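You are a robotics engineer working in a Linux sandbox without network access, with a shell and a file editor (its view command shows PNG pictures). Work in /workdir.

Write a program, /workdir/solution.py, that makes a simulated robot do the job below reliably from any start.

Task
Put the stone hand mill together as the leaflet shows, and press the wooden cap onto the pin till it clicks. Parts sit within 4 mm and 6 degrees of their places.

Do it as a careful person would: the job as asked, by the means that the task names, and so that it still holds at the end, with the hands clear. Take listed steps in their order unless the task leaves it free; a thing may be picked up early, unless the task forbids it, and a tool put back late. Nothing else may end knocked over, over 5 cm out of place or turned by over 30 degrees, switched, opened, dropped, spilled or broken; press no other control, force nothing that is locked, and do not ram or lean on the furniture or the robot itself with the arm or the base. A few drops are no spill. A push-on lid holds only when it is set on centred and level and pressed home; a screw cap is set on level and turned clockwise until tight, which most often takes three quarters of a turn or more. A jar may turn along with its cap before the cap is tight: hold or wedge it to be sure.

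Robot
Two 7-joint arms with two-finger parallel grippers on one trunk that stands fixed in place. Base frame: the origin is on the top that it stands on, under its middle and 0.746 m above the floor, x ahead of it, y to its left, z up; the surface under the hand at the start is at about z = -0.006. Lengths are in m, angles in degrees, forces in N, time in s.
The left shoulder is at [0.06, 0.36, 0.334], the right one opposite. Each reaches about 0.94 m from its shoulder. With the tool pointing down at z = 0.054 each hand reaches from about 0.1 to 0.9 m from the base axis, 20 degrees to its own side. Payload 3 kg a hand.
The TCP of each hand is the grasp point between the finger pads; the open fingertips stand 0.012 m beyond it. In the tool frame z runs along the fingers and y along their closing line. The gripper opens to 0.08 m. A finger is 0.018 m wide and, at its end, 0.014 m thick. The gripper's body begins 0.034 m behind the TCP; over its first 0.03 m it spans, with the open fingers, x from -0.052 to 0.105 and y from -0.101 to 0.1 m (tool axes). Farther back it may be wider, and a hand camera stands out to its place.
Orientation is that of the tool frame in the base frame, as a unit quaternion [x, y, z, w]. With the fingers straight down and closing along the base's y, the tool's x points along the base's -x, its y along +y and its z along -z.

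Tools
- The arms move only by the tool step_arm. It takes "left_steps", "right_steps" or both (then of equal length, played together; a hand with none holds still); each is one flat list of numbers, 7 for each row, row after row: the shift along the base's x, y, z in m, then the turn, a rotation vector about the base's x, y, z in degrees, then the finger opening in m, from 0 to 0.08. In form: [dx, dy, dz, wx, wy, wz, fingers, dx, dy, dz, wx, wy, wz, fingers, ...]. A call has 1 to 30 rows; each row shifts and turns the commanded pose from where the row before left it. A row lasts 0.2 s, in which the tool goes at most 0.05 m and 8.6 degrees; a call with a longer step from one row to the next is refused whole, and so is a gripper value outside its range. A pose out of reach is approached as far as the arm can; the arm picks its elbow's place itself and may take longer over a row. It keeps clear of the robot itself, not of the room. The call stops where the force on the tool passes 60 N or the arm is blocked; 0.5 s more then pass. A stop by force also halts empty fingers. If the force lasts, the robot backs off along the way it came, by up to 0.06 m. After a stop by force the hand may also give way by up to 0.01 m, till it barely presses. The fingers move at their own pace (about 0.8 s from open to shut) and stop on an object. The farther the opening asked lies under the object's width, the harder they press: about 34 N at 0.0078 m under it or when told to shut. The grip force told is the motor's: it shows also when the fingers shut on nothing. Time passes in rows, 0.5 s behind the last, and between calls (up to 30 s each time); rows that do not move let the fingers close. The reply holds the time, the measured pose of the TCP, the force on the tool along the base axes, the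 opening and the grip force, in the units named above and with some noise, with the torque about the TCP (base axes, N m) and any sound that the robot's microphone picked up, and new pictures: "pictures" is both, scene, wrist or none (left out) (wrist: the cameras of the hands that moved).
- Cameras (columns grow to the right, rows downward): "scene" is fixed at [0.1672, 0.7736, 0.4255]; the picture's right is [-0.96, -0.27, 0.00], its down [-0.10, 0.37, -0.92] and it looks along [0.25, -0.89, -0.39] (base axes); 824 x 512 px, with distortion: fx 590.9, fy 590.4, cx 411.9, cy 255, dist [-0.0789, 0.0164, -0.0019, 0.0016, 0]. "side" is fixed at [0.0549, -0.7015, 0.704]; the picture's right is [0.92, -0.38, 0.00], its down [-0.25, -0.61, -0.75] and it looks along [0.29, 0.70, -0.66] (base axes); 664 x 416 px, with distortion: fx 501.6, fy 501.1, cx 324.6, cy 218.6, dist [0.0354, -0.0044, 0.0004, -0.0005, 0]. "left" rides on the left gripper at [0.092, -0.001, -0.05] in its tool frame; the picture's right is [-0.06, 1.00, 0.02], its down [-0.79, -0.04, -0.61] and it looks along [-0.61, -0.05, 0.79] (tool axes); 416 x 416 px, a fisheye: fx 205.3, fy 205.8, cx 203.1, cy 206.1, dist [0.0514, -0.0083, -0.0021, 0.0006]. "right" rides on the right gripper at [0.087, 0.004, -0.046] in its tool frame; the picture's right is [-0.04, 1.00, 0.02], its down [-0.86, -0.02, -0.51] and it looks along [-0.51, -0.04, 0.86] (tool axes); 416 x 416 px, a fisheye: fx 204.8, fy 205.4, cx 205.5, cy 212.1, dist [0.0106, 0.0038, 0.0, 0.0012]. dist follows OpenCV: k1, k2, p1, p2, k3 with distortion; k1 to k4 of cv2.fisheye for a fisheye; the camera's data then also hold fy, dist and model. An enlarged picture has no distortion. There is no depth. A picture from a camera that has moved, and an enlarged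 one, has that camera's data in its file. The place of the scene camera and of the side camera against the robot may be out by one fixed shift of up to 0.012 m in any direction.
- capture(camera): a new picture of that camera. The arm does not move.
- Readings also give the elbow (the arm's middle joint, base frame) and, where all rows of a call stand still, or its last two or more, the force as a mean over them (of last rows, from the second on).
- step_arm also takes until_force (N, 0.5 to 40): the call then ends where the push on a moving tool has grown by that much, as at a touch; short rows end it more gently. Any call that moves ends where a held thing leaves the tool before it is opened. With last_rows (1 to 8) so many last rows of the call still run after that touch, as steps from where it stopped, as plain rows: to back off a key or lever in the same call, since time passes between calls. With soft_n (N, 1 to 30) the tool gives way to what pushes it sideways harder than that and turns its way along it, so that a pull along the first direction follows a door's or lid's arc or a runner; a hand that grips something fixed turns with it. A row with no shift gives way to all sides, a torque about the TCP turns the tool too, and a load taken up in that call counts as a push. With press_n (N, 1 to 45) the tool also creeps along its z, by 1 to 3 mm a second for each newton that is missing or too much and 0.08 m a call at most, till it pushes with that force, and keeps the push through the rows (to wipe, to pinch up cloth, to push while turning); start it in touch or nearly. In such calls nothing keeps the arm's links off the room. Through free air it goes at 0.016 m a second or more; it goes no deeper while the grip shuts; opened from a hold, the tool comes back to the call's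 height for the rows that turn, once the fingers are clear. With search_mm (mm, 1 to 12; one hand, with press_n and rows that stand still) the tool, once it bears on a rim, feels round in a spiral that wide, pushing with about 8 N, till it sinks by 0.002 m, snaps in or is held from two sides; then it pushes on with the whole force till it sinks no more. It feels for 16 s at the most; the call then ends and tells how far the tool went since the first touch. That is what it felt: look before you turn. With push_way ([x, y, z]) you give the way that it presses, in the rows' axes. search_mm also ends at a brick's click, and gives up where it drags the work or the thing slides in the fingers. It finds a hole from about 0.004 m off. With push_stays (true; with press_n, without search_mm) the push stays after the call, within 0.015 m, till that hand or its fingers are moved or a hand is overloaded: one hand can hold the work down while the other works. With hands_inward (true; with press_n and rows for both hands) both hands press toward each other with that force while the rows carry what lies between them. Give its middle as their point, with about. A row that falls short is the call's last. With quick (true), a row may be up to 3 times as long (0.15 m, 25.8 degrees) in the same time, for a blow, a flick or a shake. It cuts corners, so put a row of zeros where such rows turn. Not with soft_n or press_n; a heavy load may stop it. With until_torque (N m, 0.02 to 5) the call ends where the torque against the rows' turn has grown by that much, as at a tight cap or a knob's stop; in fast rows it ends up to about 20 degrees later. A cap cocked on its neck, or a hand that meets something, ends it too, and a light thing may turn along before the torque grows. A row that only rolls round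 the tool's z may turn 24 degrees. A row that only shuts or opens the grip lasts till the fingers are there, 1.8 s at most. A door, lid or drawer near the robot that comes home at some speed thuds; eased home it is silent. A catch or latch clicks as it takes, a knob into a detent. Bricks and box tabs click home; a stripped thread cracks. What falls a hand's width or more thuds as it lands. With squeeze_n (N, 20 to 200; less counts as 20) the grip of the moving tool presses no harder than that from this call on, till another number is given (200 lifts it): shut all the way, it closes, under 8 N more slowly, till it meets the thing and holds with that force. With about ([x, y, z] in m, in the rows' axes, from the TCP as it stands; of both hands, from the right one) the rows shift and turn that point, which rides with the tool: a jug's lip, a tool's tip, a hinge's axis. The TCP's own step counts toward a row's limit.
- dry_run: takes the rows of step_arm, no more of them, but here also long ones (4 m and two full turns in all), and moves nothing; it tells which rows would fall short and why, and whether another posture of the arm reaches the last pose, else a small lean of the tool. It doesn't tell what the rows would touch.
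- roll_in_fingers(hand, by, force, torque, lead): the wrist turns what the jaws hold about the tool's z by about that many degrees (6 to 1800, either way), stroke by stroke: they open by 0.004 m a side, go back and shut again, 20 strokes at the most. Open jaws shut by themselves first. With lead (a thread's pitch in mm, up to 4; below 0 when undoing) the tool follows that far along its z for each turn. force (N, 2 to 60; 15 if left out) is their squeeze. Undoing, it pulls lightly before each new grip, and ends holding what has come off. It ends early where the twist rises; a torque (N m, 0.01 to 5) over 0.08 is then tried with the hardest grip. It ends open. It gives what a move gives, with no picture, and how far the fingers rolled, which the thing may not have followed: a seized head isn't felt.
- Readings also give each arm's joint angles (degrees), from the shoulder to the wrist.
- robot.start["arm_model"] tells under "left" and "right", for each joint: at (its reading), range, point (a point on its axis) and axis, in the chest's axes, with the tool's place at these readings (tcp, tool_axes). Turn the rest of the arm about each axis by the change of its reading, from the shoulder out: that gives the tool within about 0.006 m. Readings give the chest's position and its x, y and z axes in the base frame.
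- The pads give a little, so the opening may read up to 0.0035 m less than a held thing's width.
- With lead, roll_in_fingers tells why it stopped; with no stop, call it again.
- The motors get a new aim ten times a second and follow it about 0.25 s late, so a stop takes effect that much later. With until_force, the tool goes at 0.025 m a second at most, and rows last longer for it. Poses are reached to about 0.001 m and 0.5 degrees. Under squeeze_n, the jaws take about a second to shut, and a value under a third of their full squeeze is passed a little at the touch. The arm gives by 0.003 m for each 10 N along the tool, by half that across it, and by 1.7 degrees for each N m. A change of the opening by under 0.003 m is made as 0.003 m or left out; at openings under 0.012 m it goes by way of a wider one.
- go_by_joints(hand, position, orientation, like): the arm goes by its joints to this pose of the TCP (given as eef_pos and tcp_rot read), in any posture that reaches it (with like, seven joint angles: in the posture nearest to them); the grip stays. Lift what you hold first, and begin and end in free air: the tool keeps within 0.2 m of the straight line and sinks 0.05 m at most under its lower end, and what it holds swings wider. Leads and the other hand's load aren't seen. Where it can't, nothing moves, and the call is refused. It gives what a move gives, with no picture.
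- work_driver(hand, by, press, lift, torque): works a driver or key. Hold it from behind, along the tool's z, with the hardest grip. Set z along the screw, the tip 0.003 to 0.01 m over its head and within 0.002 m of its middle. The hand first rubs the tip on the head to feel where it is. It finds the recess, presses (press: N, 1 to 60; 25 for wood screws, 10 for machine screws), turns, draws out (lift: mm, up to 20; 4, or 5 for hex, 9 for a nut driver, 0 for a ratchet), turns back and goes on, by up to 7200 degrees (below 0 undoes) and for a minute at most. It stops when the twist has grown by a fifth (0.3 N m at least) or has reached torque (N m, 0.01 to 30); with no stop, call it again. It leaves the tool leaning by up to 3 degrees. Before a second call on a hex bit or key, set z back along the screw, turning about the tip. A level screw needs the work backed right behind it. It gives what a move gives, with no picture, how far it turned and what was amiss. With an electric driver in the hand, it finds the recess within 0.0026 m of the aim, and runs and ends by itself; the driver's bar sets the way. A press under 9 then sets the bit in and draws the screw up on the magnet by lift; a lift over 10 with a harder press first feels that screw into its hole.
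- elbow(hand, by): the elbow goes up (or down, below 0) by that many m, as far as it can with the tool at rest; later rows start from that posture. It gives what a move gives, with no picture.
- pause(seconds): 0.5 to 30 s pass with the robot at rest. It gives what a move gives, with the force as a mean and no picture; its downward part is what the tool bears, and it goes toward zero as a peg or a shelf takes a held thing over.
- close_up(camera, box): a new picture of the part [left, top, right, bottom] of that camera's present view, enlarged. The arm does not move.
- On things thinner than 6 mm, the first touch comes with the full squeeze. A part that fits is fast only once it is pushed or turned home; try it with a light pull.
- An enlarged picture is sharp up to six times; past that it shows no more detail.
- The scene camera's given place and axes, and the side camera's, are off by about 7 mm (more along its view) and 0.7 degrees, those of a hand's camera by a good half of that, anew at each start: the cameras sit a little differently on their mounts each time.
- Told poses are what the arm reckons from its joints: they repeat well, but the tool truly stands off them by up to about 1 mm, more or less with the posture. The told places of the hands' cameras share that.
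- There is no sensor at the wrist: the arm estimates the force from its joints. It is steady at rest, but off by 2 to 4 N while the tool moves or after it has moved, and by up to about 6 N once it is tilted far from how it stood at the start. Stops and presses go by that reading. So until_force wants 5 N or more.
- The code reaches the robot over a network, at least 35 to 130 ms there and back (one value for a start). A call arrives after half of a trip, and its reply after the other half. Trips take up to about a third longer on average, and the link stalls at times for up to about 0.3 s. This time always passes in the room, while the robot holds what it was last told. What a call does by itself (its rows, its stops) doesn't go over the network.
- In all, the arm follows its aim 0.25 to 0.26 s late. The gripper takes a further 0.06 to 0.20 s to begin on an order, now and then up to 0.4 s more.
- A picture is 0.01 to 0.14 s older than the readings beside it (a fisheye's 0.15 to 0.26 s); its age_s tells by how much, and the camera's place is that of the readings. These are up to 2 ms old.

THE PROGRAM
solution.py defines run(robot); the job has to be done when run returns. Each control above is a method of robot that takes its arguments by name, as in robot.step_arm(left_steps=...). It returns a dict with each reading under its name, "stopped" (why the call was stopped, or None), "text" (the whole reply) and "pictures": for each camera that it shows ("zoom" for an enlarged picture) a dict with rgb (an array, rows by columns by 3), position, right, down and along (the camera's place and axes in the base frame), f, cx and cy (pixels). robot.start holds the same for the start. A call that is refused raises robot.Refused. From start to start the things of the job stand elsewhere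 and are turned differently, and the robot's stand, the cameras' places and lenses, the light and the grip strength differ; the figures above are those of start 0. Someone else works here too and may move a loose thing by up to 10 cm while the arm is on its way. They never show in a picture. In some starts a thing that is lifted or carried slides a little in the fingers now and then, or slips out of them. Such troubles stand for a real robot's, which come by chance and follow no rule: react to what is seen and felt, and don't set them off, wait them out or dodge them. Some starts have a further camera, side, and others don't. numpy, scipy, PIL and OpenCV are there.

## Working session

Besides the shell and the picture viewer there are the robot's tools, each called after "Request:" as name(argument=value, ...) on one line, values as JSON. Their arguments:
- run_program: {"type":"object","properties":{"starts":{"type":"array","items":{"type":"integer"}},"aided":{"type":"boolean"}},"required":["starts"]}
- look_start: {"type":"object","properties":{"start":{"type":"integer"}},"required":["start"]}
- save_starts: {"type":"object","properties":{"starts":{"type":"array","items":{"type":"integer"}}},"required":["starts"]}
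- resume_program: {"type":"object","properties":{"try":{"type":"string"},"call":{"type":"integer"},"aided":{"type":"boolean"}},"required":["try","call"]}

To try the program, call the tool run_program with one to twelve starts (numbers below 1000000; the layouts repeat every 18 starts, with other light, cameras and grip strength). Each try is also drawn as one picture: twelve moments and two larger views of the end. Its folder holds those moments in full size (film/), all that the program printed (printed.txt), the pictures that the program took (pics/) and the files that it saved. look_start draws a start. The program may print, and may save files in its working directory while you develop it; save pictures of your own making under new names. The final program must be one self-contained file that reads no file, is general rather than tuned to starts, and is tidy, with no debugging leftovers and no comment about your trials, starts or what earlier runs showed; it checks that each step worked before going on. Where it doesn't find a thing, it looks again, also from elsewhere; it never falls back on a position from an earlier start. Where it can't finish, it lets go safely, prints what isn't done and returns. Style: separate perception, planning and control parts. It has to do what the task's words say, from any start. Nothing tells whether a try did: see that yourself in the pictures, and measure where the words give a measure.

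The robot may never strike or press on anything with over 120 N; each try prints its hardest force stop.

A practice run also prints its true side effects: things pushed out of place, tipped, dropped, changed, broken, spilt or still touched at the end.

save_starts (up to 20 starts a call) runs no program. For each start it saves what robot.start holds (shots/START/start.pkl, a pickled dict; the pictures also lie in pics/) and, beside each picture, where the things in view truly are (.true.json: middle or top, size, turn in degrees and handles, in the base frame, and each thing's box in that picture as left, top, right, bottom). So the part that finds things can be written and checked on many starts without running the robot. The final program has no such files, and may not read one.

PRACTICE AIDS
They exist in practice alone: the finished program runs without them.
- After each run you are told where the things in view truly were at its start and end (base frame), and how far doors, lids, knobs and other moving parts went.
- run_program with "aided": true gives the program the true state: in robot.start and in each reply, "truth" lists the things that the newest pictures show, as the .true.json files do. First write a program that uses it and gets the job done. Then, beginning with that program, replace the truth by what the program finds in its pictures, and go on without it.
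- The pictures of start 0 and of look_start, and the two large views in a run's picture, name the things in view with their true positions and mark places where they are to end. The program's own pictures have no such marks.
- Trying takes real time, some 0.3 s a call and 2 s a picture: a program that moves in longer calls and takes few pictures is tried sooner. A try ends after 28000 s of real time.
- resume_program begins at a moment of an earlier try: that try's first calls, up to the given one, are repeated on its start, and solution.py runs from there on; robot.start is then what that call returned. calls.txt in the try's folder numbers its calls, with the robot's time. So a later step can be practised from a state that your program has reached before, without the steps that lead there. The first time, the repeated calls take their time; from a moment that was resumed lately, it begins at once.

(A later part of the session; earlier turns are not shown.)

View /workdir/tmp/sc0.png

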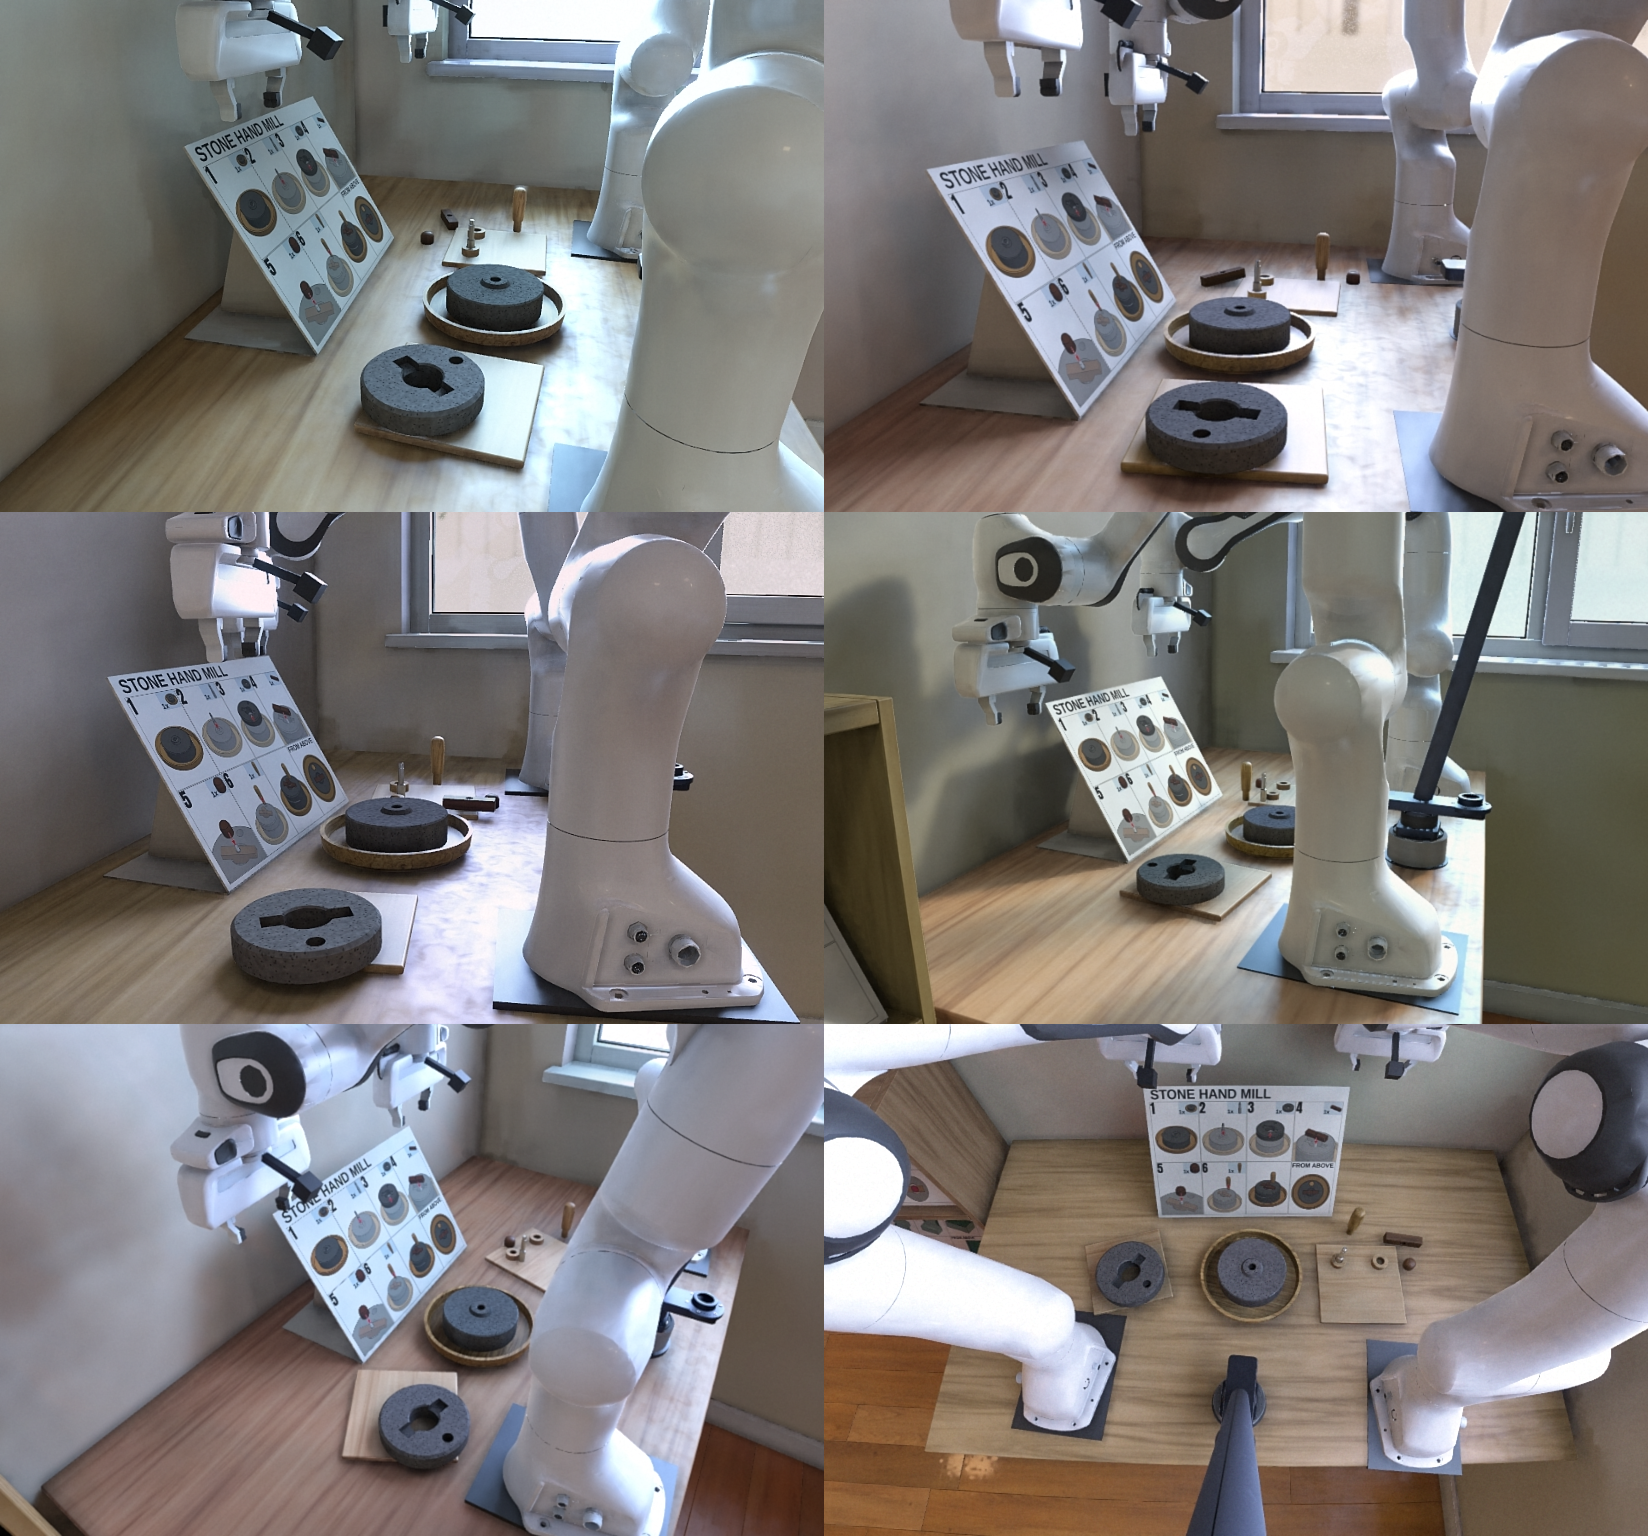

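View /workdir/tmp/sc1.png

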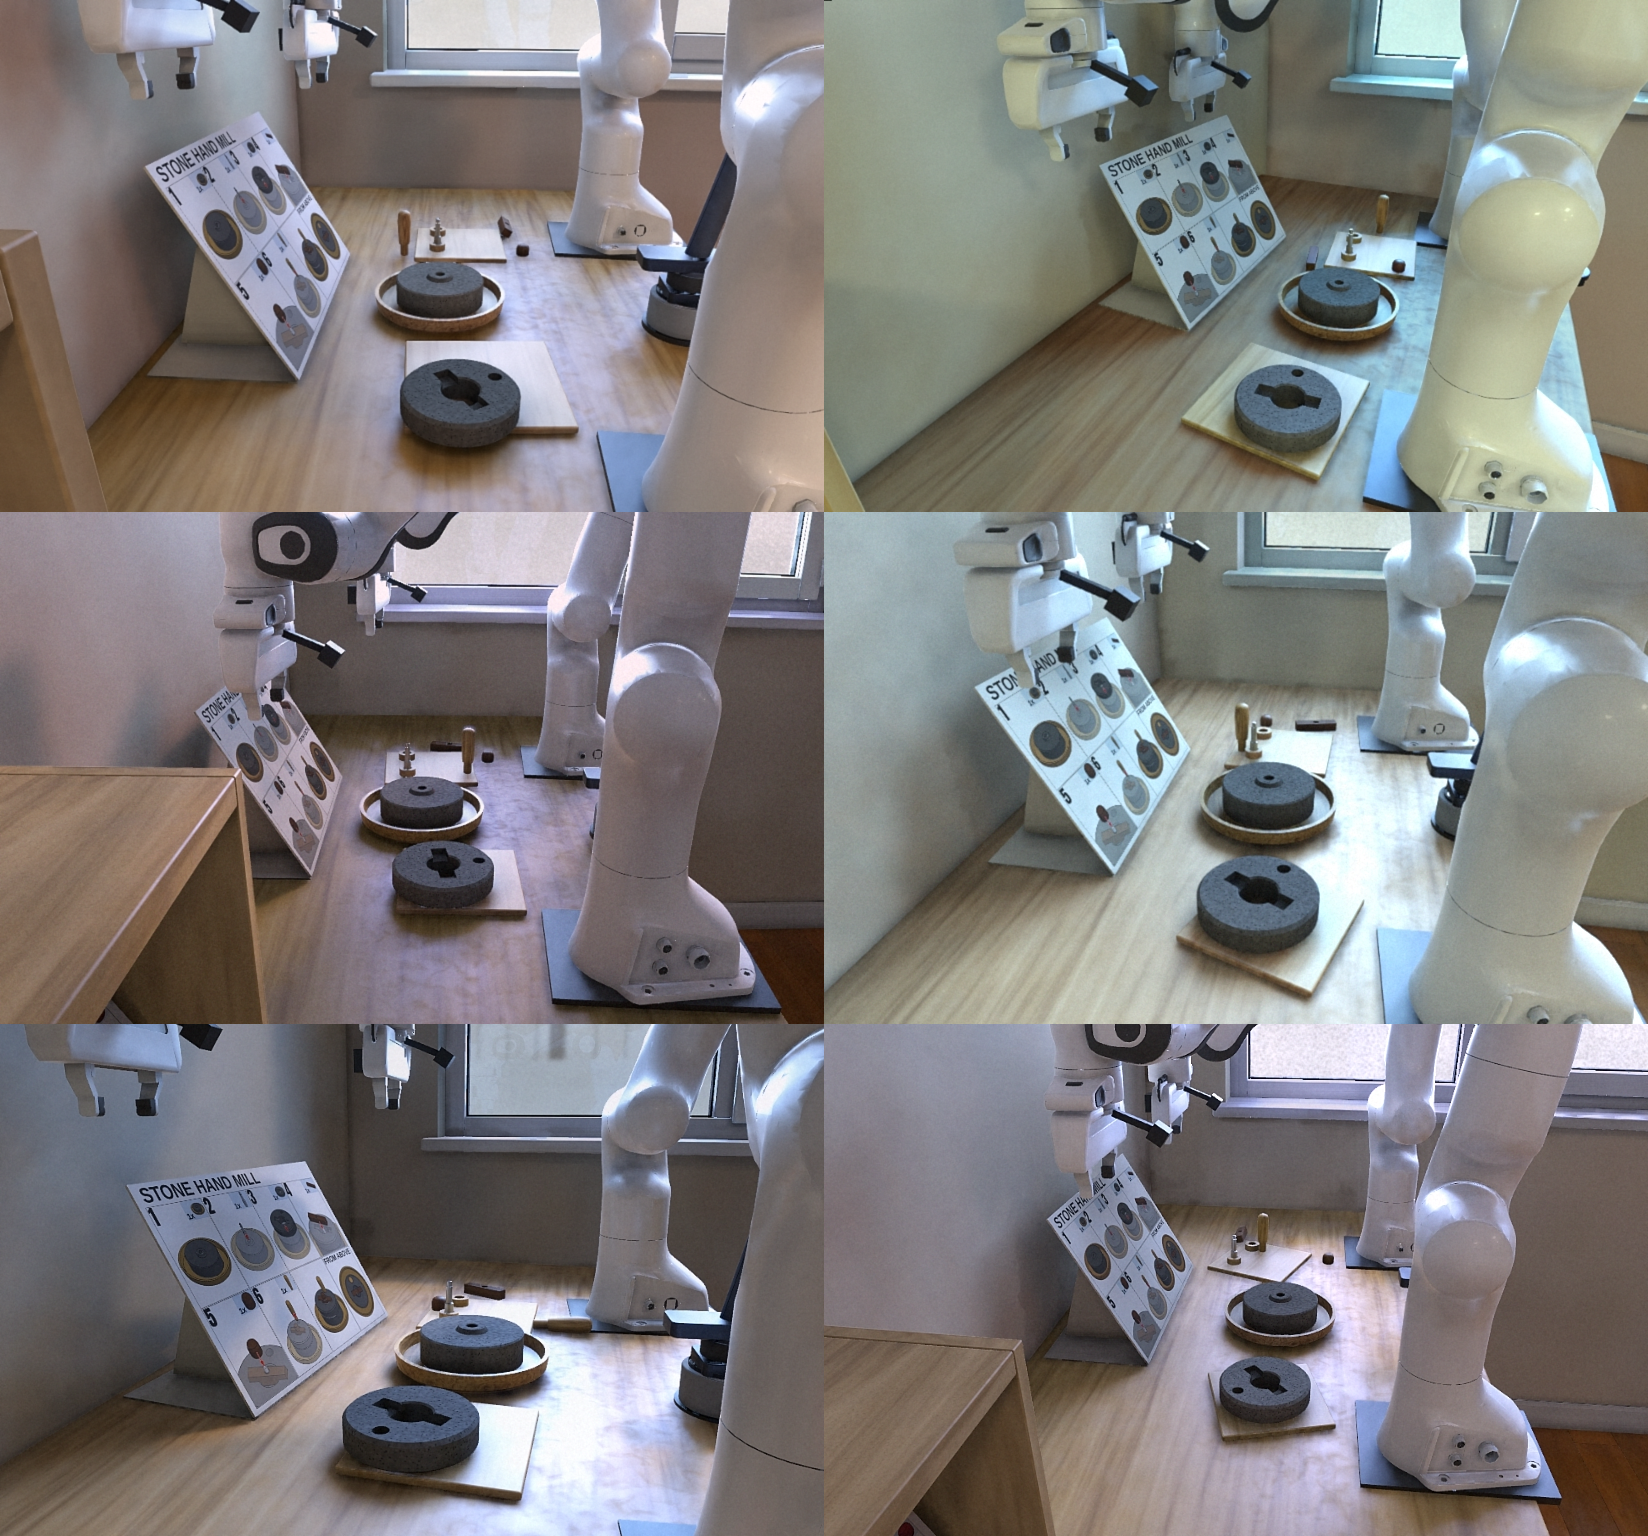

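View /workdir/tmp/sc2.png

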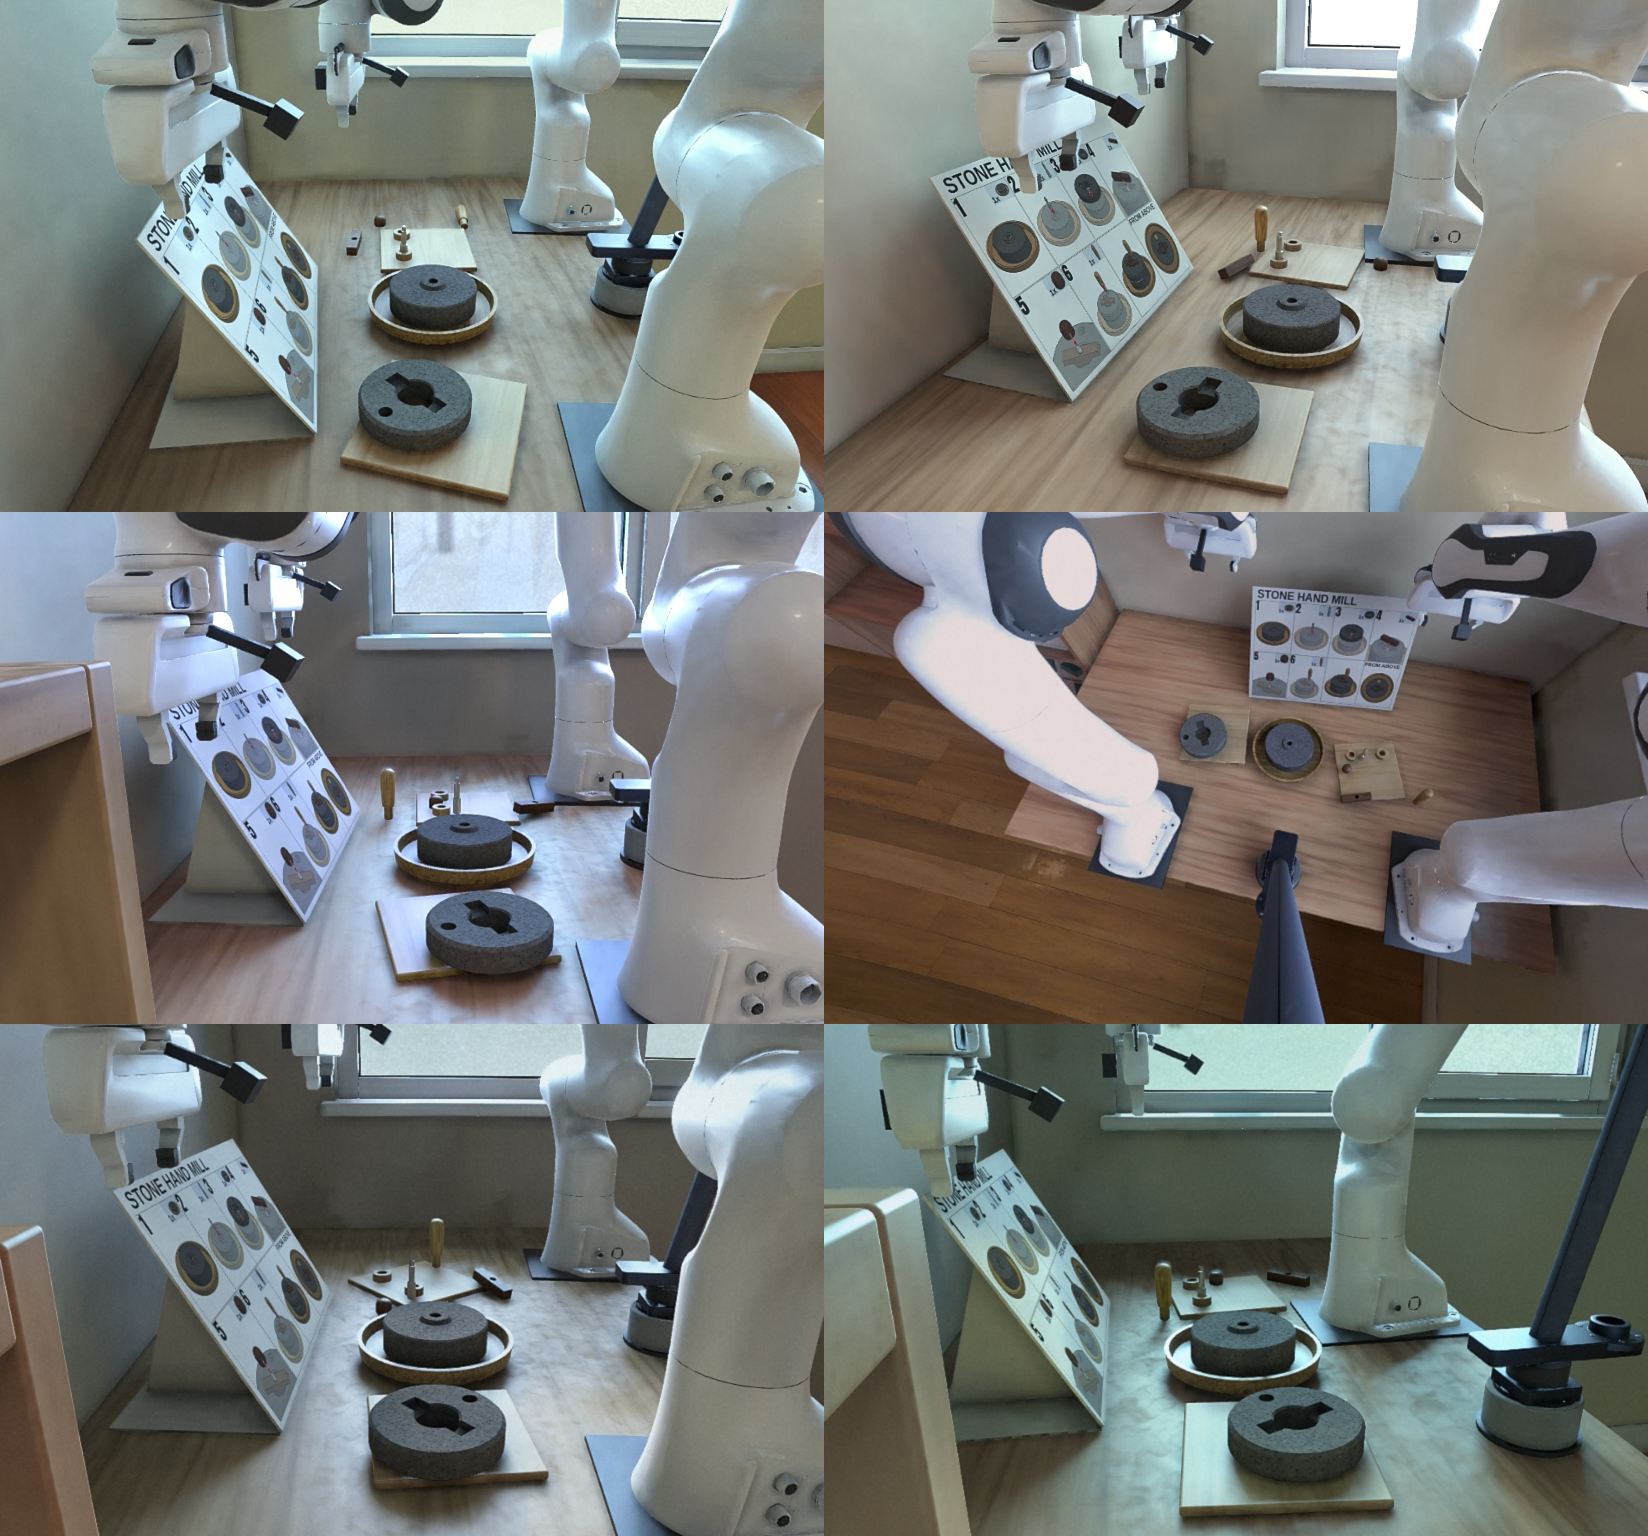

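```bash
cd /workdir; python3 -c "
import json,glob,pickle
T={}
for i in range(18):
    d={}
    for f in glob.glob(f'shots/{i}/pics/*.true.json'):
        for t in json.load(open(f))['things']: d[t['name']]=t
    T[i]=d
names=sorted({n for d in T.values() for n in d})
for n in names:
    print(n)
    for i in T:
        if n in T[i]:
            t=T[i][n]; print('  ',i,t['centre'],t['size'],t['yaw'],t['tilt'],t['foot_top_z'],{k:v for k,v in t.items() if k not in ('name','centre','size','yaw','tilt','foot_top_z','box')} or '')
for i in range(18):
    s=pickle.load(open(f'shots/{i}/start.pkl','rb')); print(i,s['left_eef_pos'],s['right_eef_pos'],s['left_tcp_rot'],s['chest position'])
"
```

```text
beech socket board
   0 [0.289, -0.243, 0.006] [0.177, 0.177, 0.024] -87.0 0 [-0.006, 0.018] 
   1 [0.306, -0.143, 0.011] [0.179, 0.179, 0.024] -92.0 0 [-0.001, 0.023] 
   2 [0.304, -0.178, 0.005] [0.194, 0.194, 0.026] -85.0 0 [-0.008, 0.018] 
   3 [0.292, -0.252, 0.009] [0.172, 0.172, 0.023] -89.0 0 [-0.002, 0.021] 
   4 [0.245, -0.151, 0.003] [0.179, 0.179, 0.024] -108.0 0 [-0.009, 0.015] 
   6 [0.337, -0.291, 0.004] [0.167, 0.167, 0.022] -85.0 0 [-0.007, 0.015] 
   8 [0.362, -0.283, 0.005] [0.193, 0.193, 0.026] -83.0 0 [-0.008, 0.018] 
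   9 [0.315, -0.234, 0.006] [0.193, 0.193, 0.026] -94.0 0 [-0.007, 0.019] 
   10 [0.313, -0.307, 0.009] [0.185, 0.185, 0.025] -95.0 0 [-0.004, 0.021] 
   11 [0.356, -0.268, 0.006] [0.185, 0.185, 0.025] -111.0 0 [-0.006, 0.018] 
   12 [0.336, -0.166, 0.007] [0.175, 0.175, 0.023] -84.0 0 [-0.005, 0.018] 
   13 [0.257, -0.232, 0.004] [0.173, 0.173, 0.023] -101.0 0 [-0.008, 0.015] 
   14 [0.287, -0.221, 0.004] [0.177, 0.177, 0.024] -85.0 0 [-0.008, 0.015] 
   15 [0.308, -0.184, 0.004] [0.167, 0.167, 0.022] -74.0 0 [-0.008, 0.015] 
   16 [0.362, -0.209, 0.006] [0.179, 0.179, 0.024] -48.0 0 [-0.006, 0.018] 
   17 [0.268, -0.496, 0.007] [0.181, 0.181, 0.024] -86.0 0 [-0.005, 0.019] 
hand mill leaflet
   0 [0.569, -0.028, 0.127] [0.42, 0.193, 0.265] -86.0 0 [-0.006, 0.26] 
   1 [0.584, 0.128, 0.132] [0.42, 0.193, 0.265] -91.0 0 [-0.001, 0.265] 
   2 [0.558, 0.044, 0.125] [0.42, 0.193, 0.265] -97.0 0 [-0.008, 0.258] 
   3 [0.544, 0.009, 0.131] [0.42, 0.193, 0.265] -90.0 0 [-0.002, 0.263] 
   4 [0.515, 0.085, 0.124] [0.42, 0.193, 0.265] -92.0 0 [-0.009, 0.256] 
   5 [0.53, 0.037, 0.13] [0.42, 0.193, 0.265] -83.0 0 [-0.003, 0.262] 
   6 [0.611, 0.006, 0.125] [0.42, 0.193, 0.265] -85.0 0 [-0.007, 0.258] 
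   7 [0.551, -0.003, 0.123] [0.42, 0.193, 0.265] -96.0 0 [-0.009, 0.256] 
   8 [0.616, 0.004, 0.124] [0.42, 0.193, 0.265] -84.0 0 [-0.008, 0.257] 
   9 [0.6, -0.007, 0.126] [0.42, 0.193, 0.265] -91.0 0 [-0.007, 0.258] 
   10 [0.603, -0.1, 0.129] [0.42, 0.193, 0.265] -100.0 0 [-0.004, 0.262] 
   11 [0.604, -0.012, 0.126] [0.42, 0.193, 0.265] -90.0 0 [-0.006, 0.259] 
   12 [0.584, 0.145, 0.128] [0.42, 0.193, 0.265] -79.0 0 [-0.005, 0.26] 
   13 [0.573, 0.026, 0.125] [0.42, 0.193, 0.265] -96.0 0 [-0.008, 0.257] 
   14 [0.564, 0.022, 0.125] [0.42, 0.193, 0.265] -89.0 0 [-0.008, 0.257] 
   15 [0.585, -0.014, 0.125] [0.42, 0.193, 0.265] -84.0 0 [-0.008, 0.258] 
   16 [0.586, 0.076, 0.127] [0.42, 0.193, 0.265] -87.0 0 [-0.006, 0.26] 
   17 [0.558, -0.29, 0.127] [0.42, 0.193, 0.265] -90.0 0 [-0.005, 0.26] 
square beech board
   0 [0.271, 0.211, -0.001] [0.179, 0.179, 0.01] -92.0 0 [-0.006, 0.005] 
   1 [0.328, 0.329, 0.005] [0.192, 0.192, 0.011] -87.0 0 [-0.001, 0.01] 
   2 [0.334, 0.328, -0.003] [0.169, 0.169, 0.01] -87.0 0 [-0.008, 0.002] 
   3 [0.3, 0.255, 0.003] [0.175, 0.175, 0.01] -96.0 0 [-0.002, 0.008] 
   4 [0.308, 0.359, -0.004] [0.174, 0.174, 0.01] -64.0 0 [-0.009, 0.001] 
   5 [0.264, 0.28, 0.002] [0.177, 0.177, 0.011] -69.0 0 [-0.003, 0.008] 
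   7 [0.29, 0.33, -0.005] [0.195, 0.195, 0.009] -99.0 0 [-0.009, 0.0] 
   8 [0.275, 0.187, -0.003] [0.183, 0.183, 0.01] -86.0 0 [-0.008, 0.002] 
   9 [0.282, 0.261, -0.002] [0.174, 0.174, 0.01] -111.0 0 [-0.007, 0.003] 
   11 [0.296, 0.273, -0.002] [0.172, 0.172, 0.01] -74.0 0 [-0.006, 0.003] 
   12 [0.305, 0.302, 0.0] [0.188, 0.188, 0.01] -103.0 0 [-0.005, 0.005] 
   13 [0.313, 0.255, -0.003] [0.172, 0.172, 0.01] -95.0 0 [-0.008, 0.002] 
   14 [0.284, 0.234, -0.003] [0.176, 0.176, 0.009] -75.0 0 [-0.008, 0.001] 
   15 [0.329, 0.248, -0.003] [0.18, 0.18, 0.01] -82.0 0 [-0.008, 0.002] 
   16 [0.302, 0.268, -0.001] [0.167, 0.167, 0.01] -80.0 0 [-0.006, 0.004] 
   17 [0.285, -0.004, 0.0] [0.193, 0.193, 0.01] -97.0 0 [-0.005, 0.005] 
steel pivot pin
   0 [0.331, -0.197, 0.036] [0.014, 0.014, 0.064] 139.0 0 [0.004, 0.068] 
   1 [0.352, -0.1, 0.042] [0.014, 0.014, 0.065] -15.0 0 [0.009, 0.074] 
   2 [0.342, -0.153, 0.038] [0.015, 0.015, 0.07] 14.0 0 [0.003, 0.074] 
   3 [0.346, -0.182, 0.039] [0.013, 0.013, 0.063] 23.0 0 [0.007, 0.07] 
   4 [0.279, -0.118, 0.034] [0.014, 0.014, 0.065] -134.0 0 [0.001, 0.066] 
   5 [0.331, -0.194, 0.043] [0.015, 0.015, 0.07] 146.0 0 [0.008, 0.077] 
   6 [0.375, -0.245, 0.032] [0.013, 0.013, 0.061] -72.0 0 [0.002, 0.063] 
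   7 [0.278, -0.128, 0.033] [0.014, 0.014, 0.065] 31.0 0 [0.001, 0.065] 
   8 [0.404, -0.229, 0.038] [0.015, 0.015, 0.07] 27.0 0 [0.003, 0.073] 
   9 [0.367, -0.19, 0.039] [0.015, 0.015, 0.07] 170.0 0 [0.004, 0.074] 
   10 [0.363, -0.265, 0.04] [0.014, 0.014, 0.067] 126.0 0 [0.007, 0.074] 
   11 [0.416, -0.241, 0.037] [0.014, 0.014, 0.067] -62.0 0 [0.004, 0.071] 
   12 [0.375, -0.118, 0.037] [0.014, 0.014, 0.064] -109.0 0 [0.005, 0.069] 
   13 [0.308, -0.198, 0.033] [0.013, 0.013, 0.063] 146.0 0 [0.002, 0.065] 
   14 [0.301, -0.179, 0.034] [0.014, 0.014, 0.064] -122.0 0 [0.002, 0.066] 
   15 [0.336, -0.158, 0.032] [0.013, 0.013, 0.061] -104.0 0 [0.002, 0.063] 
   16 [0.368, -0.123, 0.037] [0.014, 0.014, 0.065] 159.0 0 [0.004, 0.07] 
   17 [0.309, -0.447, 0.037] [0.014, 0.014, 0.066] -67.0 0 [0.005, 0.07] 
stone mill base
   0 [0.261, -0.005, 0.023] [0.206, 0.206, 0.057] -85.0 0 [-0.006, 0.051] 
   1 [0.354, 0.097, 0.028] [0.209, 0.209, 0.058] -105.0 0 [-0.001, 0.057] 
   2 [0.313, 0.055, 0.024] [0.226, 0.226, 0.062] -93.0 0 [-0.008, 0.055] 
   3 [0.247, 0.014, 0.026] [0.2, 0.2, 0.055] -81.0 0 [-0.002, 0.053] 
   4 [0.278, 0.12, 0.02] [0.209, 0.209, 0.058] -84.0 0 [-0.009, 0.049] 
   5 [0.276, 0.0, 0.028] [0.224, 0.224, 0.062] -98.0 0 [-0.003, 0.059] 
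   6 [0.351, -0.027, 0.019] [0.195, 0.195, 0.054] -92.0 0 [-0.007, 0.046] 
   7 [0.263, 0.066, 0.019] [0.208, 0.208, 0.057] -112.0 0 [-0.009, 0.048] 
   8 [0.355, -0.033, 0.023] [0.225, 0.225, 0.062] -94.0 0 [-0.008, 0.054] 
   9 [0.318, -0.003, 0.024] [0.225, 0.225, 0.062] -79.0 0 [-0.007, 0.055] 
   10 [0.312, -0.088, 0.026] [0.216, 0.216, 0.06] -93.0 0 [-0.004, 0.056] 
   11 [0.294, 0.01, 0.023] [0.216, 0.216, 0.06] -90.0 0 [-0.006, 0.053] 
   12 [0.32, 0.05, 0.023] [0.205, 0.205, 0.057] -94.0 0 [-0.005, 0.052] 
   13 [0.264, 0.031, 0.02] [0.202, 0.202, 0.056] -106.0 0 [-0.008, 0.048] 
   14 [0.284, 0.018, 0.02] [0.206, 0.206, 0.057] -97.0 0 [-0.008, 0.049] 
   15 [0.318, 0.037, 0.019] [0.195, 0.195, 0.054] -92.0 0 [-0.008, 0.046] 
   16 [0.324, 0.065, 0.023] [0.209, 0.209, 0.058] -85.0 0 [-0.006, 0.052] 
   17 [0.28, -0.225, 0.024] [0.211, 0.211, 0.058] -115.0 0 [-0.005, 0.053] 
upper millstone
   0 [0.307, 0.229, 0.019] [0.136, 0.136, 0.029] 143.0 0 [0.005, 0.034] 
   1 [0.339, 0.367, 0.025] [0.138, 0.138, 0.03] -6.0 0 [0.01, 0.04] 
   2 [0.347, 0.384, 0.018] [0.149, 0.149, 0.032] 26.0 0 [0.002, 0.035] 
   3 [0.316, 0.283, 0.022] [0.132, 0.132, 0.029] -88.0 0 [0.008, 0.037] 
   4 [0.262, 0.374, 0.016] [0.138, 0.138, 0.03] 72.0 0 [0.001, 0.031] 
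   5 [0.249, 0.266, 0.024] [0.148, 0.148, 0.032] 150.0 0 [0.008, 0.04] 
   6 [0.304, 0.245, 0.016] [0.129, 0.129, 0.028] 127.0 0 [0.002, 0.03] 
   7 [0.273, 0.354, 0.015] [0.137, 0.137, 0.03] -180.0 0 [0.0, 0.03] 
   8 [0.3, 0.205, 0.018] [0.149, 0.149, 0.032] 104.0 0 [0.002, 0.034] 
   9 [0.304, 0.253, 0.019] [0.149, 0.149, 0.032] 149.0 0 [0.003, 0.035] 
   10 [0.358, 0.152, 0.021] [0.143, 0.143, 0.031] -26.0 0 [0.006, 0.037] 
   11 [0.301, 0.272, 0.019] [0.143, 0.143, 0.031] -49.0 0 [0.003, 0.034] 
   12 [0.337, 0.292, 0.02] [0.135, 0.135, 0.029] -42.0 0 [0.005, 0.034] 
   13 [0.344, 0.256, 0.016] [0.134, 0.134, 0.029] -105.0 0 [0.002, 0.031] 
   14 [0.253, 0.27, 0.016] [0.136, 0.136, 0.029] -62.0 0 [0.001, 0.031] 
   15 [0.305, 0.274, 0.016] [0.129, 0.129, 0.028] 29.0 0 [0.002, 0.03] 
   16 [0.315, 0.29, 0.019] [0.138, 0.138, 0.03] 138.0 0 [0.004, 0.034] 
   17 [0.265, -0.006, 0.02] [0.139, 0.139, 0.03] -155.0 0 [0.005, 0.035] 
wooden bridge
   0 [0.407, -0.369, 0.003] [0.082, 0.02, 0.018] -65.0 0 [-0.006, 0.012] 
   1 [0.427, -0.206, 0.014] [0.083, 0.02, 0.018] -144.0 8 [-0.001, 0.028] 
   2 [0.218, -0.122, 0.013] [0.089, 0.022, 0.019] -3.0 0 [0.003, 0.022] 
   3 [0.238, -0.354, 0.013] [0.079, 0.019, 0.017] 130.0 11 [-0.002, 0.029] 
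   4 [0.144, -0.076, 0.006] [0.083, 0.02, 0.018] 141.0 8 [-0.009, 0.021] 
   5 [0.407, -0.352, 0.008] [0.089, 0.021, 0.019] -93.0 90 [-0.003, 0.018] 
   6 [0.249, -0.388, 0.004] [0.077, 0.019, 0.017] 95.0 31 [-0.007, 0.016] 
   7 [0.348, -0.101, 0.001] [0.082, 0.02, 0.018] 98.0 90 [-0.009, 0.011] 
   8 [0.326, -0.417, 0.001] [0.089, 0.021, 0.019] 170.0 0 [-0.008, 0.011] 
   9 [0.252, -0.366, 0.003] [0.089, 0.021, 0.019] -167.0 0 [-0.007, 0.012] 
   10 [0.316, -0.463, 0.006] [0.085, 0.021, 0.018] -32.0 0 [-0.004, 0.015] 
   11 [0.42, -0.405, 0.009] [0.085, 0.021, 0.018] -91.0 15 [-0.006, 0.024] 
   12 [0.476, -0.179, 0.004] [0.081, 0.019, 0.018] 90.0 0 [-0.005, 0.013] 
   13 [0.378, -0.175, 0.005] [0.08, 0.019, 0.017] 65.0 31 [-0.008, 0.017] 
   14 [0.164, -0.209, 0.006] [0.081, 0.02, 0.018] 36.0 8 [-0.008, 0.02] 
   15 [0.22, -0.158, 0.01] [0.077, 0.019, 0.017] -71.0 0 [0.002, 0.018] 
   16 [0.235, -0.188, 0.011] [0.083, 0.02, 0.018] 127.0 11 [-0.006, 0.028] 
   17 [0.131, -0.567, 0.004] [0.083, 0.02, 0.018] 137.0 0 [-0.005, 0.013] 
wooden mill handle
   0 [0.267, -0.362, 0.039] [0.026, 0.026, 0.09] 145.0 0 [-0.006, 0.085] 
   1 [0.25, -0.26, 0.045] [0.027, 0.027, 0.092] -156.0 0 [-0.001, 0.091] 
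   2 [0.295, -0.314, 0.042] [0.029, 0.029, 0.099] 152.0 0 [-0.008, 0.091] 
   3 [0.394, -0.202, 0.042] [0.026, 0.026, 0.088] -150.0 0 [-0.002, 0.086] 
   4 [0.224, -0.274, 0.037] [0.027, 0.027, 0.092] -64.0 0 [-0.009, 0.083] 
   5 [0.42, -0.226, 0.046] [0.029, 0.029, 0.098] 100.0 0 [-0.003, 0.095] 
   6 [0.435, -0.235, 0.035] [0.025, 0.025, 0.086] -9.0 0 [-0.007, 0.078] 
   7 [0.237, -0.306, 0.036] [0.027, 0.027, 0.091] 32.0 0 [-0.009, 0.082] 
   8 [0.279, -0.252, 0.052] [0.029, 0.029, 0.099] 58.0 0 [0.003, 0.101] 
   9 [0.394, -0.211, 0.053] [0.029, 0.029, 0.099] -43.0 0 [0.004, 0.102] 
   10 [0.177, -0.259, 0.009] [0.028, 0.028, 0.095] 81.0 86 [-0.013, 0.03] 
   11 [0.356, -0.317, 0.051] [0.028, 0.028, 0.094] 125.0 0 [0.004, 0.098] 
   12 [0.261, -0.315, 0.007] [0.026, 0.026, 0.09] 168.0 86 [-0.012, 0.025] 
   13 [0.352, -0.286, 0.036] [0.026, 0.026, 0.089] -1.0 0 [-0.008, 0.081] 
   14 [0.42, -0.173, 0.037] [0.026, 0.026, 0.09] -137.0 0 [-0.008, 0.082] 
   15 [0.247, -0.315, 0.035] [0.025, 0.025, 0.086] -165.0 0 [-0.008, 0.078] 
   16 [0.333, -0.296, 0.05] [0.027, 0.027, 0.092] -118.0 0 [0.004, 0.096] 
   17 [0.374, -0.412, 0.041] [0.027, 0.027, 0.092] -32.0 0 [-0.005, 0.087] 
wooden pin cap
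   0 [0.423, -0.252, 0.005] [0.026, 0.026, 0.022] -35.0 0 [-0.006, 0.016] 
   1 [0.191, -0.253, 0.01] [0.026, 0.026, 0.022] -56.0 0 [-0.001, 0.021] 
   2 [0.18, -0.175, 0.004] [0.028, 0.028, 0.024] -154.0 0 [-0.008, 0.016] 
   3 [0.399, -0.316, 0.008] [0.025, 0.025, 0.021] -78.0 0 [-0.002, 0.019] 
   4 [0.324, -0.164, 0.012] [0.026, 0.026, 0.022] 93.0 0 [0.001, 0.023] 
   5 [0.345, -0.364, 0.009] [0.028, 0.028, 0.023] -66.0 0 [-0.003, 0.02] 
   6 [0.217, -0.265, 0.003] [0.024, 0.024, 0.02] -156.0 0 [-0.007, 0.013] 
   7 [0.176, -0.109, 0.011] [0.026, 0.026, 0.022] 7.0 0 [0.001, 0.022] 
   8 [0.235, -0.361, 0.004] [0.028, 0.028, 0.024] 167.0 0 [-0.008, 0.015] 
   9 [0.363, -0.377, 0.005] [0.028, 0.028, 0.024] -162.0 0 [-0.007, 0.017] 
   10 [0.387, -0.323, 0.018] [0.027, 0.027, 0.023] -103.0 0 [0.007, 0.029] 
   11 [0.199, -0.291, 0.005] [0.027, 0.027, 0.023] 81.0 0 [-0.006, 0.016] 
   12 [0.436, -0.287, 0.006] [0.025, 0.025, 0.021] 65.0 0 [-0.005, 0.016] 
   13 [0.131, -0.239, 0.003] [0.025, 0.025, 0.021] 106.0 0 [-0.008, 0.013] 
   14 [0.34, -0.21, 0.013] [0.026, 0.026, 0.022] -100.0 0 [0.002, 0.023] 
   15 [0.295, -0.125, 0.012] [0.024, 0.024, 0.02] -145.0 0 [0.002, 0.022] 
   16 [0.409, -0.083, 0.005] [0.026, 0.026, 0.022] -179.0 0 [-0.006, 0.016] 
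   17 [0.271, -0.552, 0.016] [0.026, 0.026, 0.022] -45.0 0 [0.005, 0.027] 
0 [0.5315, 0.1521, 0.3081] [0.4709, -0.3115, 0.3321] [0.0, 1.0, 0.0, 0.0] [0.0001, 0.0, 0.3338]
1 [0.5241, 0.3358, 0.3479] [0.5435, -0.0965, 0.2879] [0.0, 1.0, -0.001, 0.0] [-0.0, 0.0002, 0.3342]
2 [0.466, 0.2471, 0.2908] [0.6272, -0.1875, 0.2668] [-0.001, 1.0, 0.001, -0.001] [0.0001, -0.0001, 0.3339]
3 [0.582, 0.3139, 0.2652] [0.5686, -0.1523, 0.328] [0.0, 1.0, 0.0, 0.0] [0.0001, 0.0001, 0.3341]
4 [0.5166, 0.3683, 0.3079] [0.4851, -0.0031, 0.3403] [0.0, 1.0, 0.0, 0.0] [0.0001, -0.0002, 0.3339]
5 [0.5006, 0.1838, 0.3506] [0.6355, -0.2184, 0.295] [0.001, 1.0, 0.0, 0.001] [0.0, -0.0001, 0.334]
6 [0.6321, 0.1832, 0.3425] [0.5866, -0.2174, 0.3128] [0.0, 1.0, 0.0, 0.0] [0.0, 0.0, 0.3341]
7 [0.5673, 0.3142, 0.3277] [0.6117, -0.147, 0.2761] [0.0, 1.0, 0.0, 0.0] [-0.0001, -0.0, 0.3339]
8 [0.5455, 0.2137, 0.2741] [0.4805, -0.2998, 0.3023] [0.0, 1.0, 0.0, 0.0] [-0.0001, -0.0, 0.334]
9 [0.5453, 0.223, 0.2988] [0.5525, -0.1733, 0.314] [0.0, 1.0, 0.0, 0.0] [0.0, -0.0, 0.3339]
10 [0.6516, 0.1541, 0.3487] [0.4719, -0.3068, 0.3591] [0.0, 1.0, 0.0, 0.0] [-0.0, 0.0001, 0.334]
11 [0.5448, 0.2628, 0.3476] [0.5461, -0.2291, 0.3051] [0.0, 1.0, 0.0, -0.001] [0.0001, 0.0002, 0.3341]
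12 [0.5517, 0.3151, 0.2975] [0.4818, -0.1912, 0.2545] [0.0, 1.0, 0.0, 0.0] [-0.0001, 0.0, 0.3341]
13 [0.5206, 0.191, 0.2618] [0.5434, -0.2625, 0.2999] [0.0, 1.0, 0.0, 0.0] [0.0, 0.0001, 0.3339]
14 [0.5281, 0.3581, 0.2449] [0.6058, -0.2082, 0.3144] [0.001, 1.0, 0.0, -0.001] [0.0001, -0.0, 0.3341]
15 [0.6117, 0.2918, 0.3112] [0.5546, -0.2473, 0.2934] [0.0, 1.0, 0.0, 0.001] [-0.0001, -0.0001, 0.3339]
16 [0.5695, 0.3353, 0.2952] [0.5069, -0.1243, 0.3487] [0.0, 1.0, 0.0, 0.001] [-0.0001, 0.0, 0.3342]
17 [0.5885, -0.1091, 0.273] [0.4009, -0.5319, 0.3205] [0.0, 1.0, 0.0, 0.0] [0.0001, -0.0002, 0.334]
```

```bash
cd /workdir; cat > solution.py <<'EOF'
import numpy as np
def run(robot):
    for box in ([320,58,530,200],[320,70,425,140],[420,70,525,140],[325,130,425,200],[420,130,525,200],[480,170,610,290],[265,205,350,295],[375,200,485,305]):
        r=robot.close_up(camera='scene',box=box)
        print(r['text'], {k:(v if k!='rgb' else v.shape) for k,v in r['pictures']['zoom'].items()})
EOF
```

```text
(no output)
```

Request:
run_program(starts=[5])

```text
start 5: the program ran to its end; ended at 1 s after 8 calls; force stops 0; side effects: none; picture: runs/002_start5/film.png
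truly, at the start (base frame, m): stone mill base middle [0.276, 0.0, 0.028], turned -98.0 degrees; steel pivot pin middle [0.331, -0.194, 0.043], turned 146.0 degrees; upper millstone middle [0.249, 0.266, 0.024], turned 150.0 degrees; wooden bridge middle [0.407, -0.352, 0.008], turned -93.0 degrees; wooden mill handle middle [0.42, -0.226, 0.046], turned 100.0 degrees; wooden pin cap middle [0.345, -0.364, 0.009], turned -66.0 degrees; hand mill leaflet middle [0.53, 0.037, 0.13], turned -83.0 degrees; square beech board middle [0.264, 0.28, 0.002], turned -69.0 degrees
truly, at the end (base frame, m): stone mill base middle [0.276, 0.0, 0.028], turned -98.0 degrees; steel pivot pin middle [0.331, -0.194, 0.043], turned 146.0 degrees; upper millstone middle [0.249, 0.266, 0.024], turned 150.0 degrees; wooden bridge middle [0.407, -0.352, 0.008], turned -93.0 degrees; wooden mill handle middle [0.42, -0.226, 0.046], turned 100.0 degrees; wooden pin cap middle [0.345, -0.364, 0.009], turned -66.0 degrees; hand mill leaflet middle [0.53, 0.037, 0.13], turned -83.0 degrees; square beech board middle [0.264, 0.28, 0.002], turned -69.0 degrees
3.44 times; it has an f, cx and cy of its own {'position': array([-0.0932,  0.0071,  0.8712]), 'right': array([ 0.1051, -0.9945,  0.    ]), 'down': array([-0.9102, -0.0962, -0.4028]), 'along': array([ 0.4005,  0.0423, -0.9153]), 'f': 1420.0, 'cx': 372.7, 'cy': 692.0, 'age_s': 0.038, 'rgb': (511, 824, 3)}
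6.91 times; it has an f, cx and cy of its own {'position': array([-0.0932,  0.007 ,  0.8712]), 'right': array([ 0.1052, -0.9944,  0.    ]), 'down': array([-0.9102, -0.0963, -0.4027]), 'along': array([ 0.4005,  0.0424, -0.9153]), 'f': 2852.5, 'cx': 707.4, 'cy': 1295.5, 'age_s': 0.018, 'rgb': (511, 824, 3)}
6.85 times; it has an f, cx and cy of its own {'position': array([-0.0932,  0.007 ,  0.8712]), 'right': array([ 0.1052, -0.9944,  0.    ]), 'down': array([-0.9102, -0.0963, -0.4028]), 'along': array([ 0.4005,  0.0424, -0.9153]), 'f': 2827.9, 'cx': 1.6, 'cy': 1288.8, 'age_s': 0.031, 'rgb': (511, 824, 3)}
7.12 times; it has an f, cx and cy of its own {'position': array([-0.0932,  0.007 ,  0.8712]), 'right': array([ 0.1052, -0.9945,  0.    ]), 'down': array([-0.9102, -0.0963, -0.4027]), 'along': array([ 0.4005,  0.0424, -0.9153]), 'f': 2940.1, 'cx': 695.2, 'cy': 885.9, 'age_s': 0.034, 'rgb': (511, 824, 3)}
7.07 times; it has an f, cx and cy of its own {'position': array([-0.0932,  0.007 ,  0.8712]), 'right': array([ 0.1052, -0.9945,  0.    ]), 'down': array([-0.9102, -0.0963, -0.4028]), 'along': array([ 0.4005,  0.0424, -0.9153]), 'f': 2921.4, 'cx': -6.8, 'cy': 883.5, 'age_s': 0.047, 'rgb': (511, 824, 3)}
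4.14 times; it has an f, cx and cy of its own {'position': array([-0.0932,  0.007 ,  0.8712]), 'right': array([ 0.1052, -0.9945,  0.    ]), 'down': array([-0.9102, -0.0963, -0.4027]), 'along': array([ 0.4005,  0.0424, -0.9153]), 'f': 1708.5, 'cx': -141.1, 'cy': 352.0, 'age_s': 0.041, 'rgb': (511, 824, 3)}
5.59 times; it has an f, cx and cy of its own {'position': array([-0.0932,  0.007 ,  0.8712]), 'right': array([ 0.1052, -0.9945,  0.    ]), 'down': array([-0.9102, -0.0963, -0.4027]), 'along': array([ 0.4005,  0.0424, -0.9153]), 'f': 2310.1, 'cx': 1015.4, 'cy': 269.8, 'age_s': 0.02, 'rgb': (511, 824, 3)}
4.83 times; it has an f, cx and cy of its own {'position': array([-0.0932,  0.007 ,  0.8712]), 'right': array([ 0.1052, -0.9945,  0.    ]), 'down': array([-0.9102, -0.0963, -0.4027]), 'along': array([ 0.4005,  0.0424, -0.9153]), 'f': 1996.8, 'cx': 335.5, 'cy': 255.4, 'age_s': 0.047, 'rgb': (511, 824, 3)}
```

Request:
save_starts(starts=[18,19,20,21,22,23,24,25,26,27,28,29,30,31,32,33,34,35,36,37])

```text
shots/18: start.pkl, pics/000_scene.true.json, pics/000_right.true.json, pics/000_left.true.json, pics/000_side.true.json
shots/19: start.pkl, pics/000_scene.true.json, pics/000_right.true.json, pics/000_left.true.json, pics/000_side.true.json
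shots/20: start.pkl, pics/000_scene.true.json, pics/000_right.true.json, pics/000_left.true.json, pics/000_side.true.json
shots/21: start.pkl, pics/000_scene.true.json, pics/000_right.true.json, pics/000_left.true.json, pics/000_side.true.json
shots/22: start.pkl, pics/000_scene.true.json, pics/000_right.true.json, pics/000_left.true.json, pics/000_side.true.json
shots/23: start.pkl, pics/000_scene.true.json, pics/000_right.true.json, pics/000_left.true.json, pics/000_side.true.json
shots/24: start.pkl, pics/000_scene.true.json, pics/000_right.true.json, pics/000_left.true.json, pics/000_side.true.json
shots/25: start.pkl, pics/000_scene.true.json, pics/000_right.true.json, pics/000_left.true.json, pics/000_side.true.json
shots/26: start.pkl, pics/000_scene.true.json, pics/000_right.true.json, pics/000_left.true.json, pics/000_side.true.json
shots/27: start.pkl, pics/000_scene.true.json, pics/000_right.true.json, pics/000_left.true.json, pics/000_side.true.json
shots/28: start.pkl, pics/000_scene.true.json, pics/000_right.true.json, pics/000_left.true.json, pics/000_side.true.json
shots/29: start.pkl, pics/000_scene.true.json, pics/000_right.true.json, pics/000_left.true.json, pics/000_side.true.json
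shots/30: start.pkl, pics/000_scene.true.json, pics/000_right.true.json, pics/000_left.true.json, pics/000_side.true.json
shots/31: start.pkl, pics/000_scene.true.json, pics/000_right.true.json, pics/000_left.true.json, pics/000_side.true.json
shots/32: start.pkl, pics/000_scene.true.json, pics/000_right.true.json, pics/000_left.true.json, pics/000_side.true.json
shots/33: start.pkl, pics/000_scene.true.json, pics/000_right.true.json, pics/000_left.true.json, pics/000_side.true.json
shots/34: start.pkl, pics/000_scene.true.json, pics/000_right.true.json, pics/000_left.true.json, pics/000_side.true.json
shots/35: start.pkl, pics/000_scene.true.json, pics/000_right.true.json, pics/000_left.true.json, pics/000_side.true.json
shots/36: start.pkl, pics/000_scene.true.json, pics/000_right.true.json, pics/000_left.true.json, pics/000_side.true.json
shots/37: start.pkl, pics/000_scene.true.json, pics/000_right.true.json, pics/000_left.true.json, pics/000_side.true.json
```

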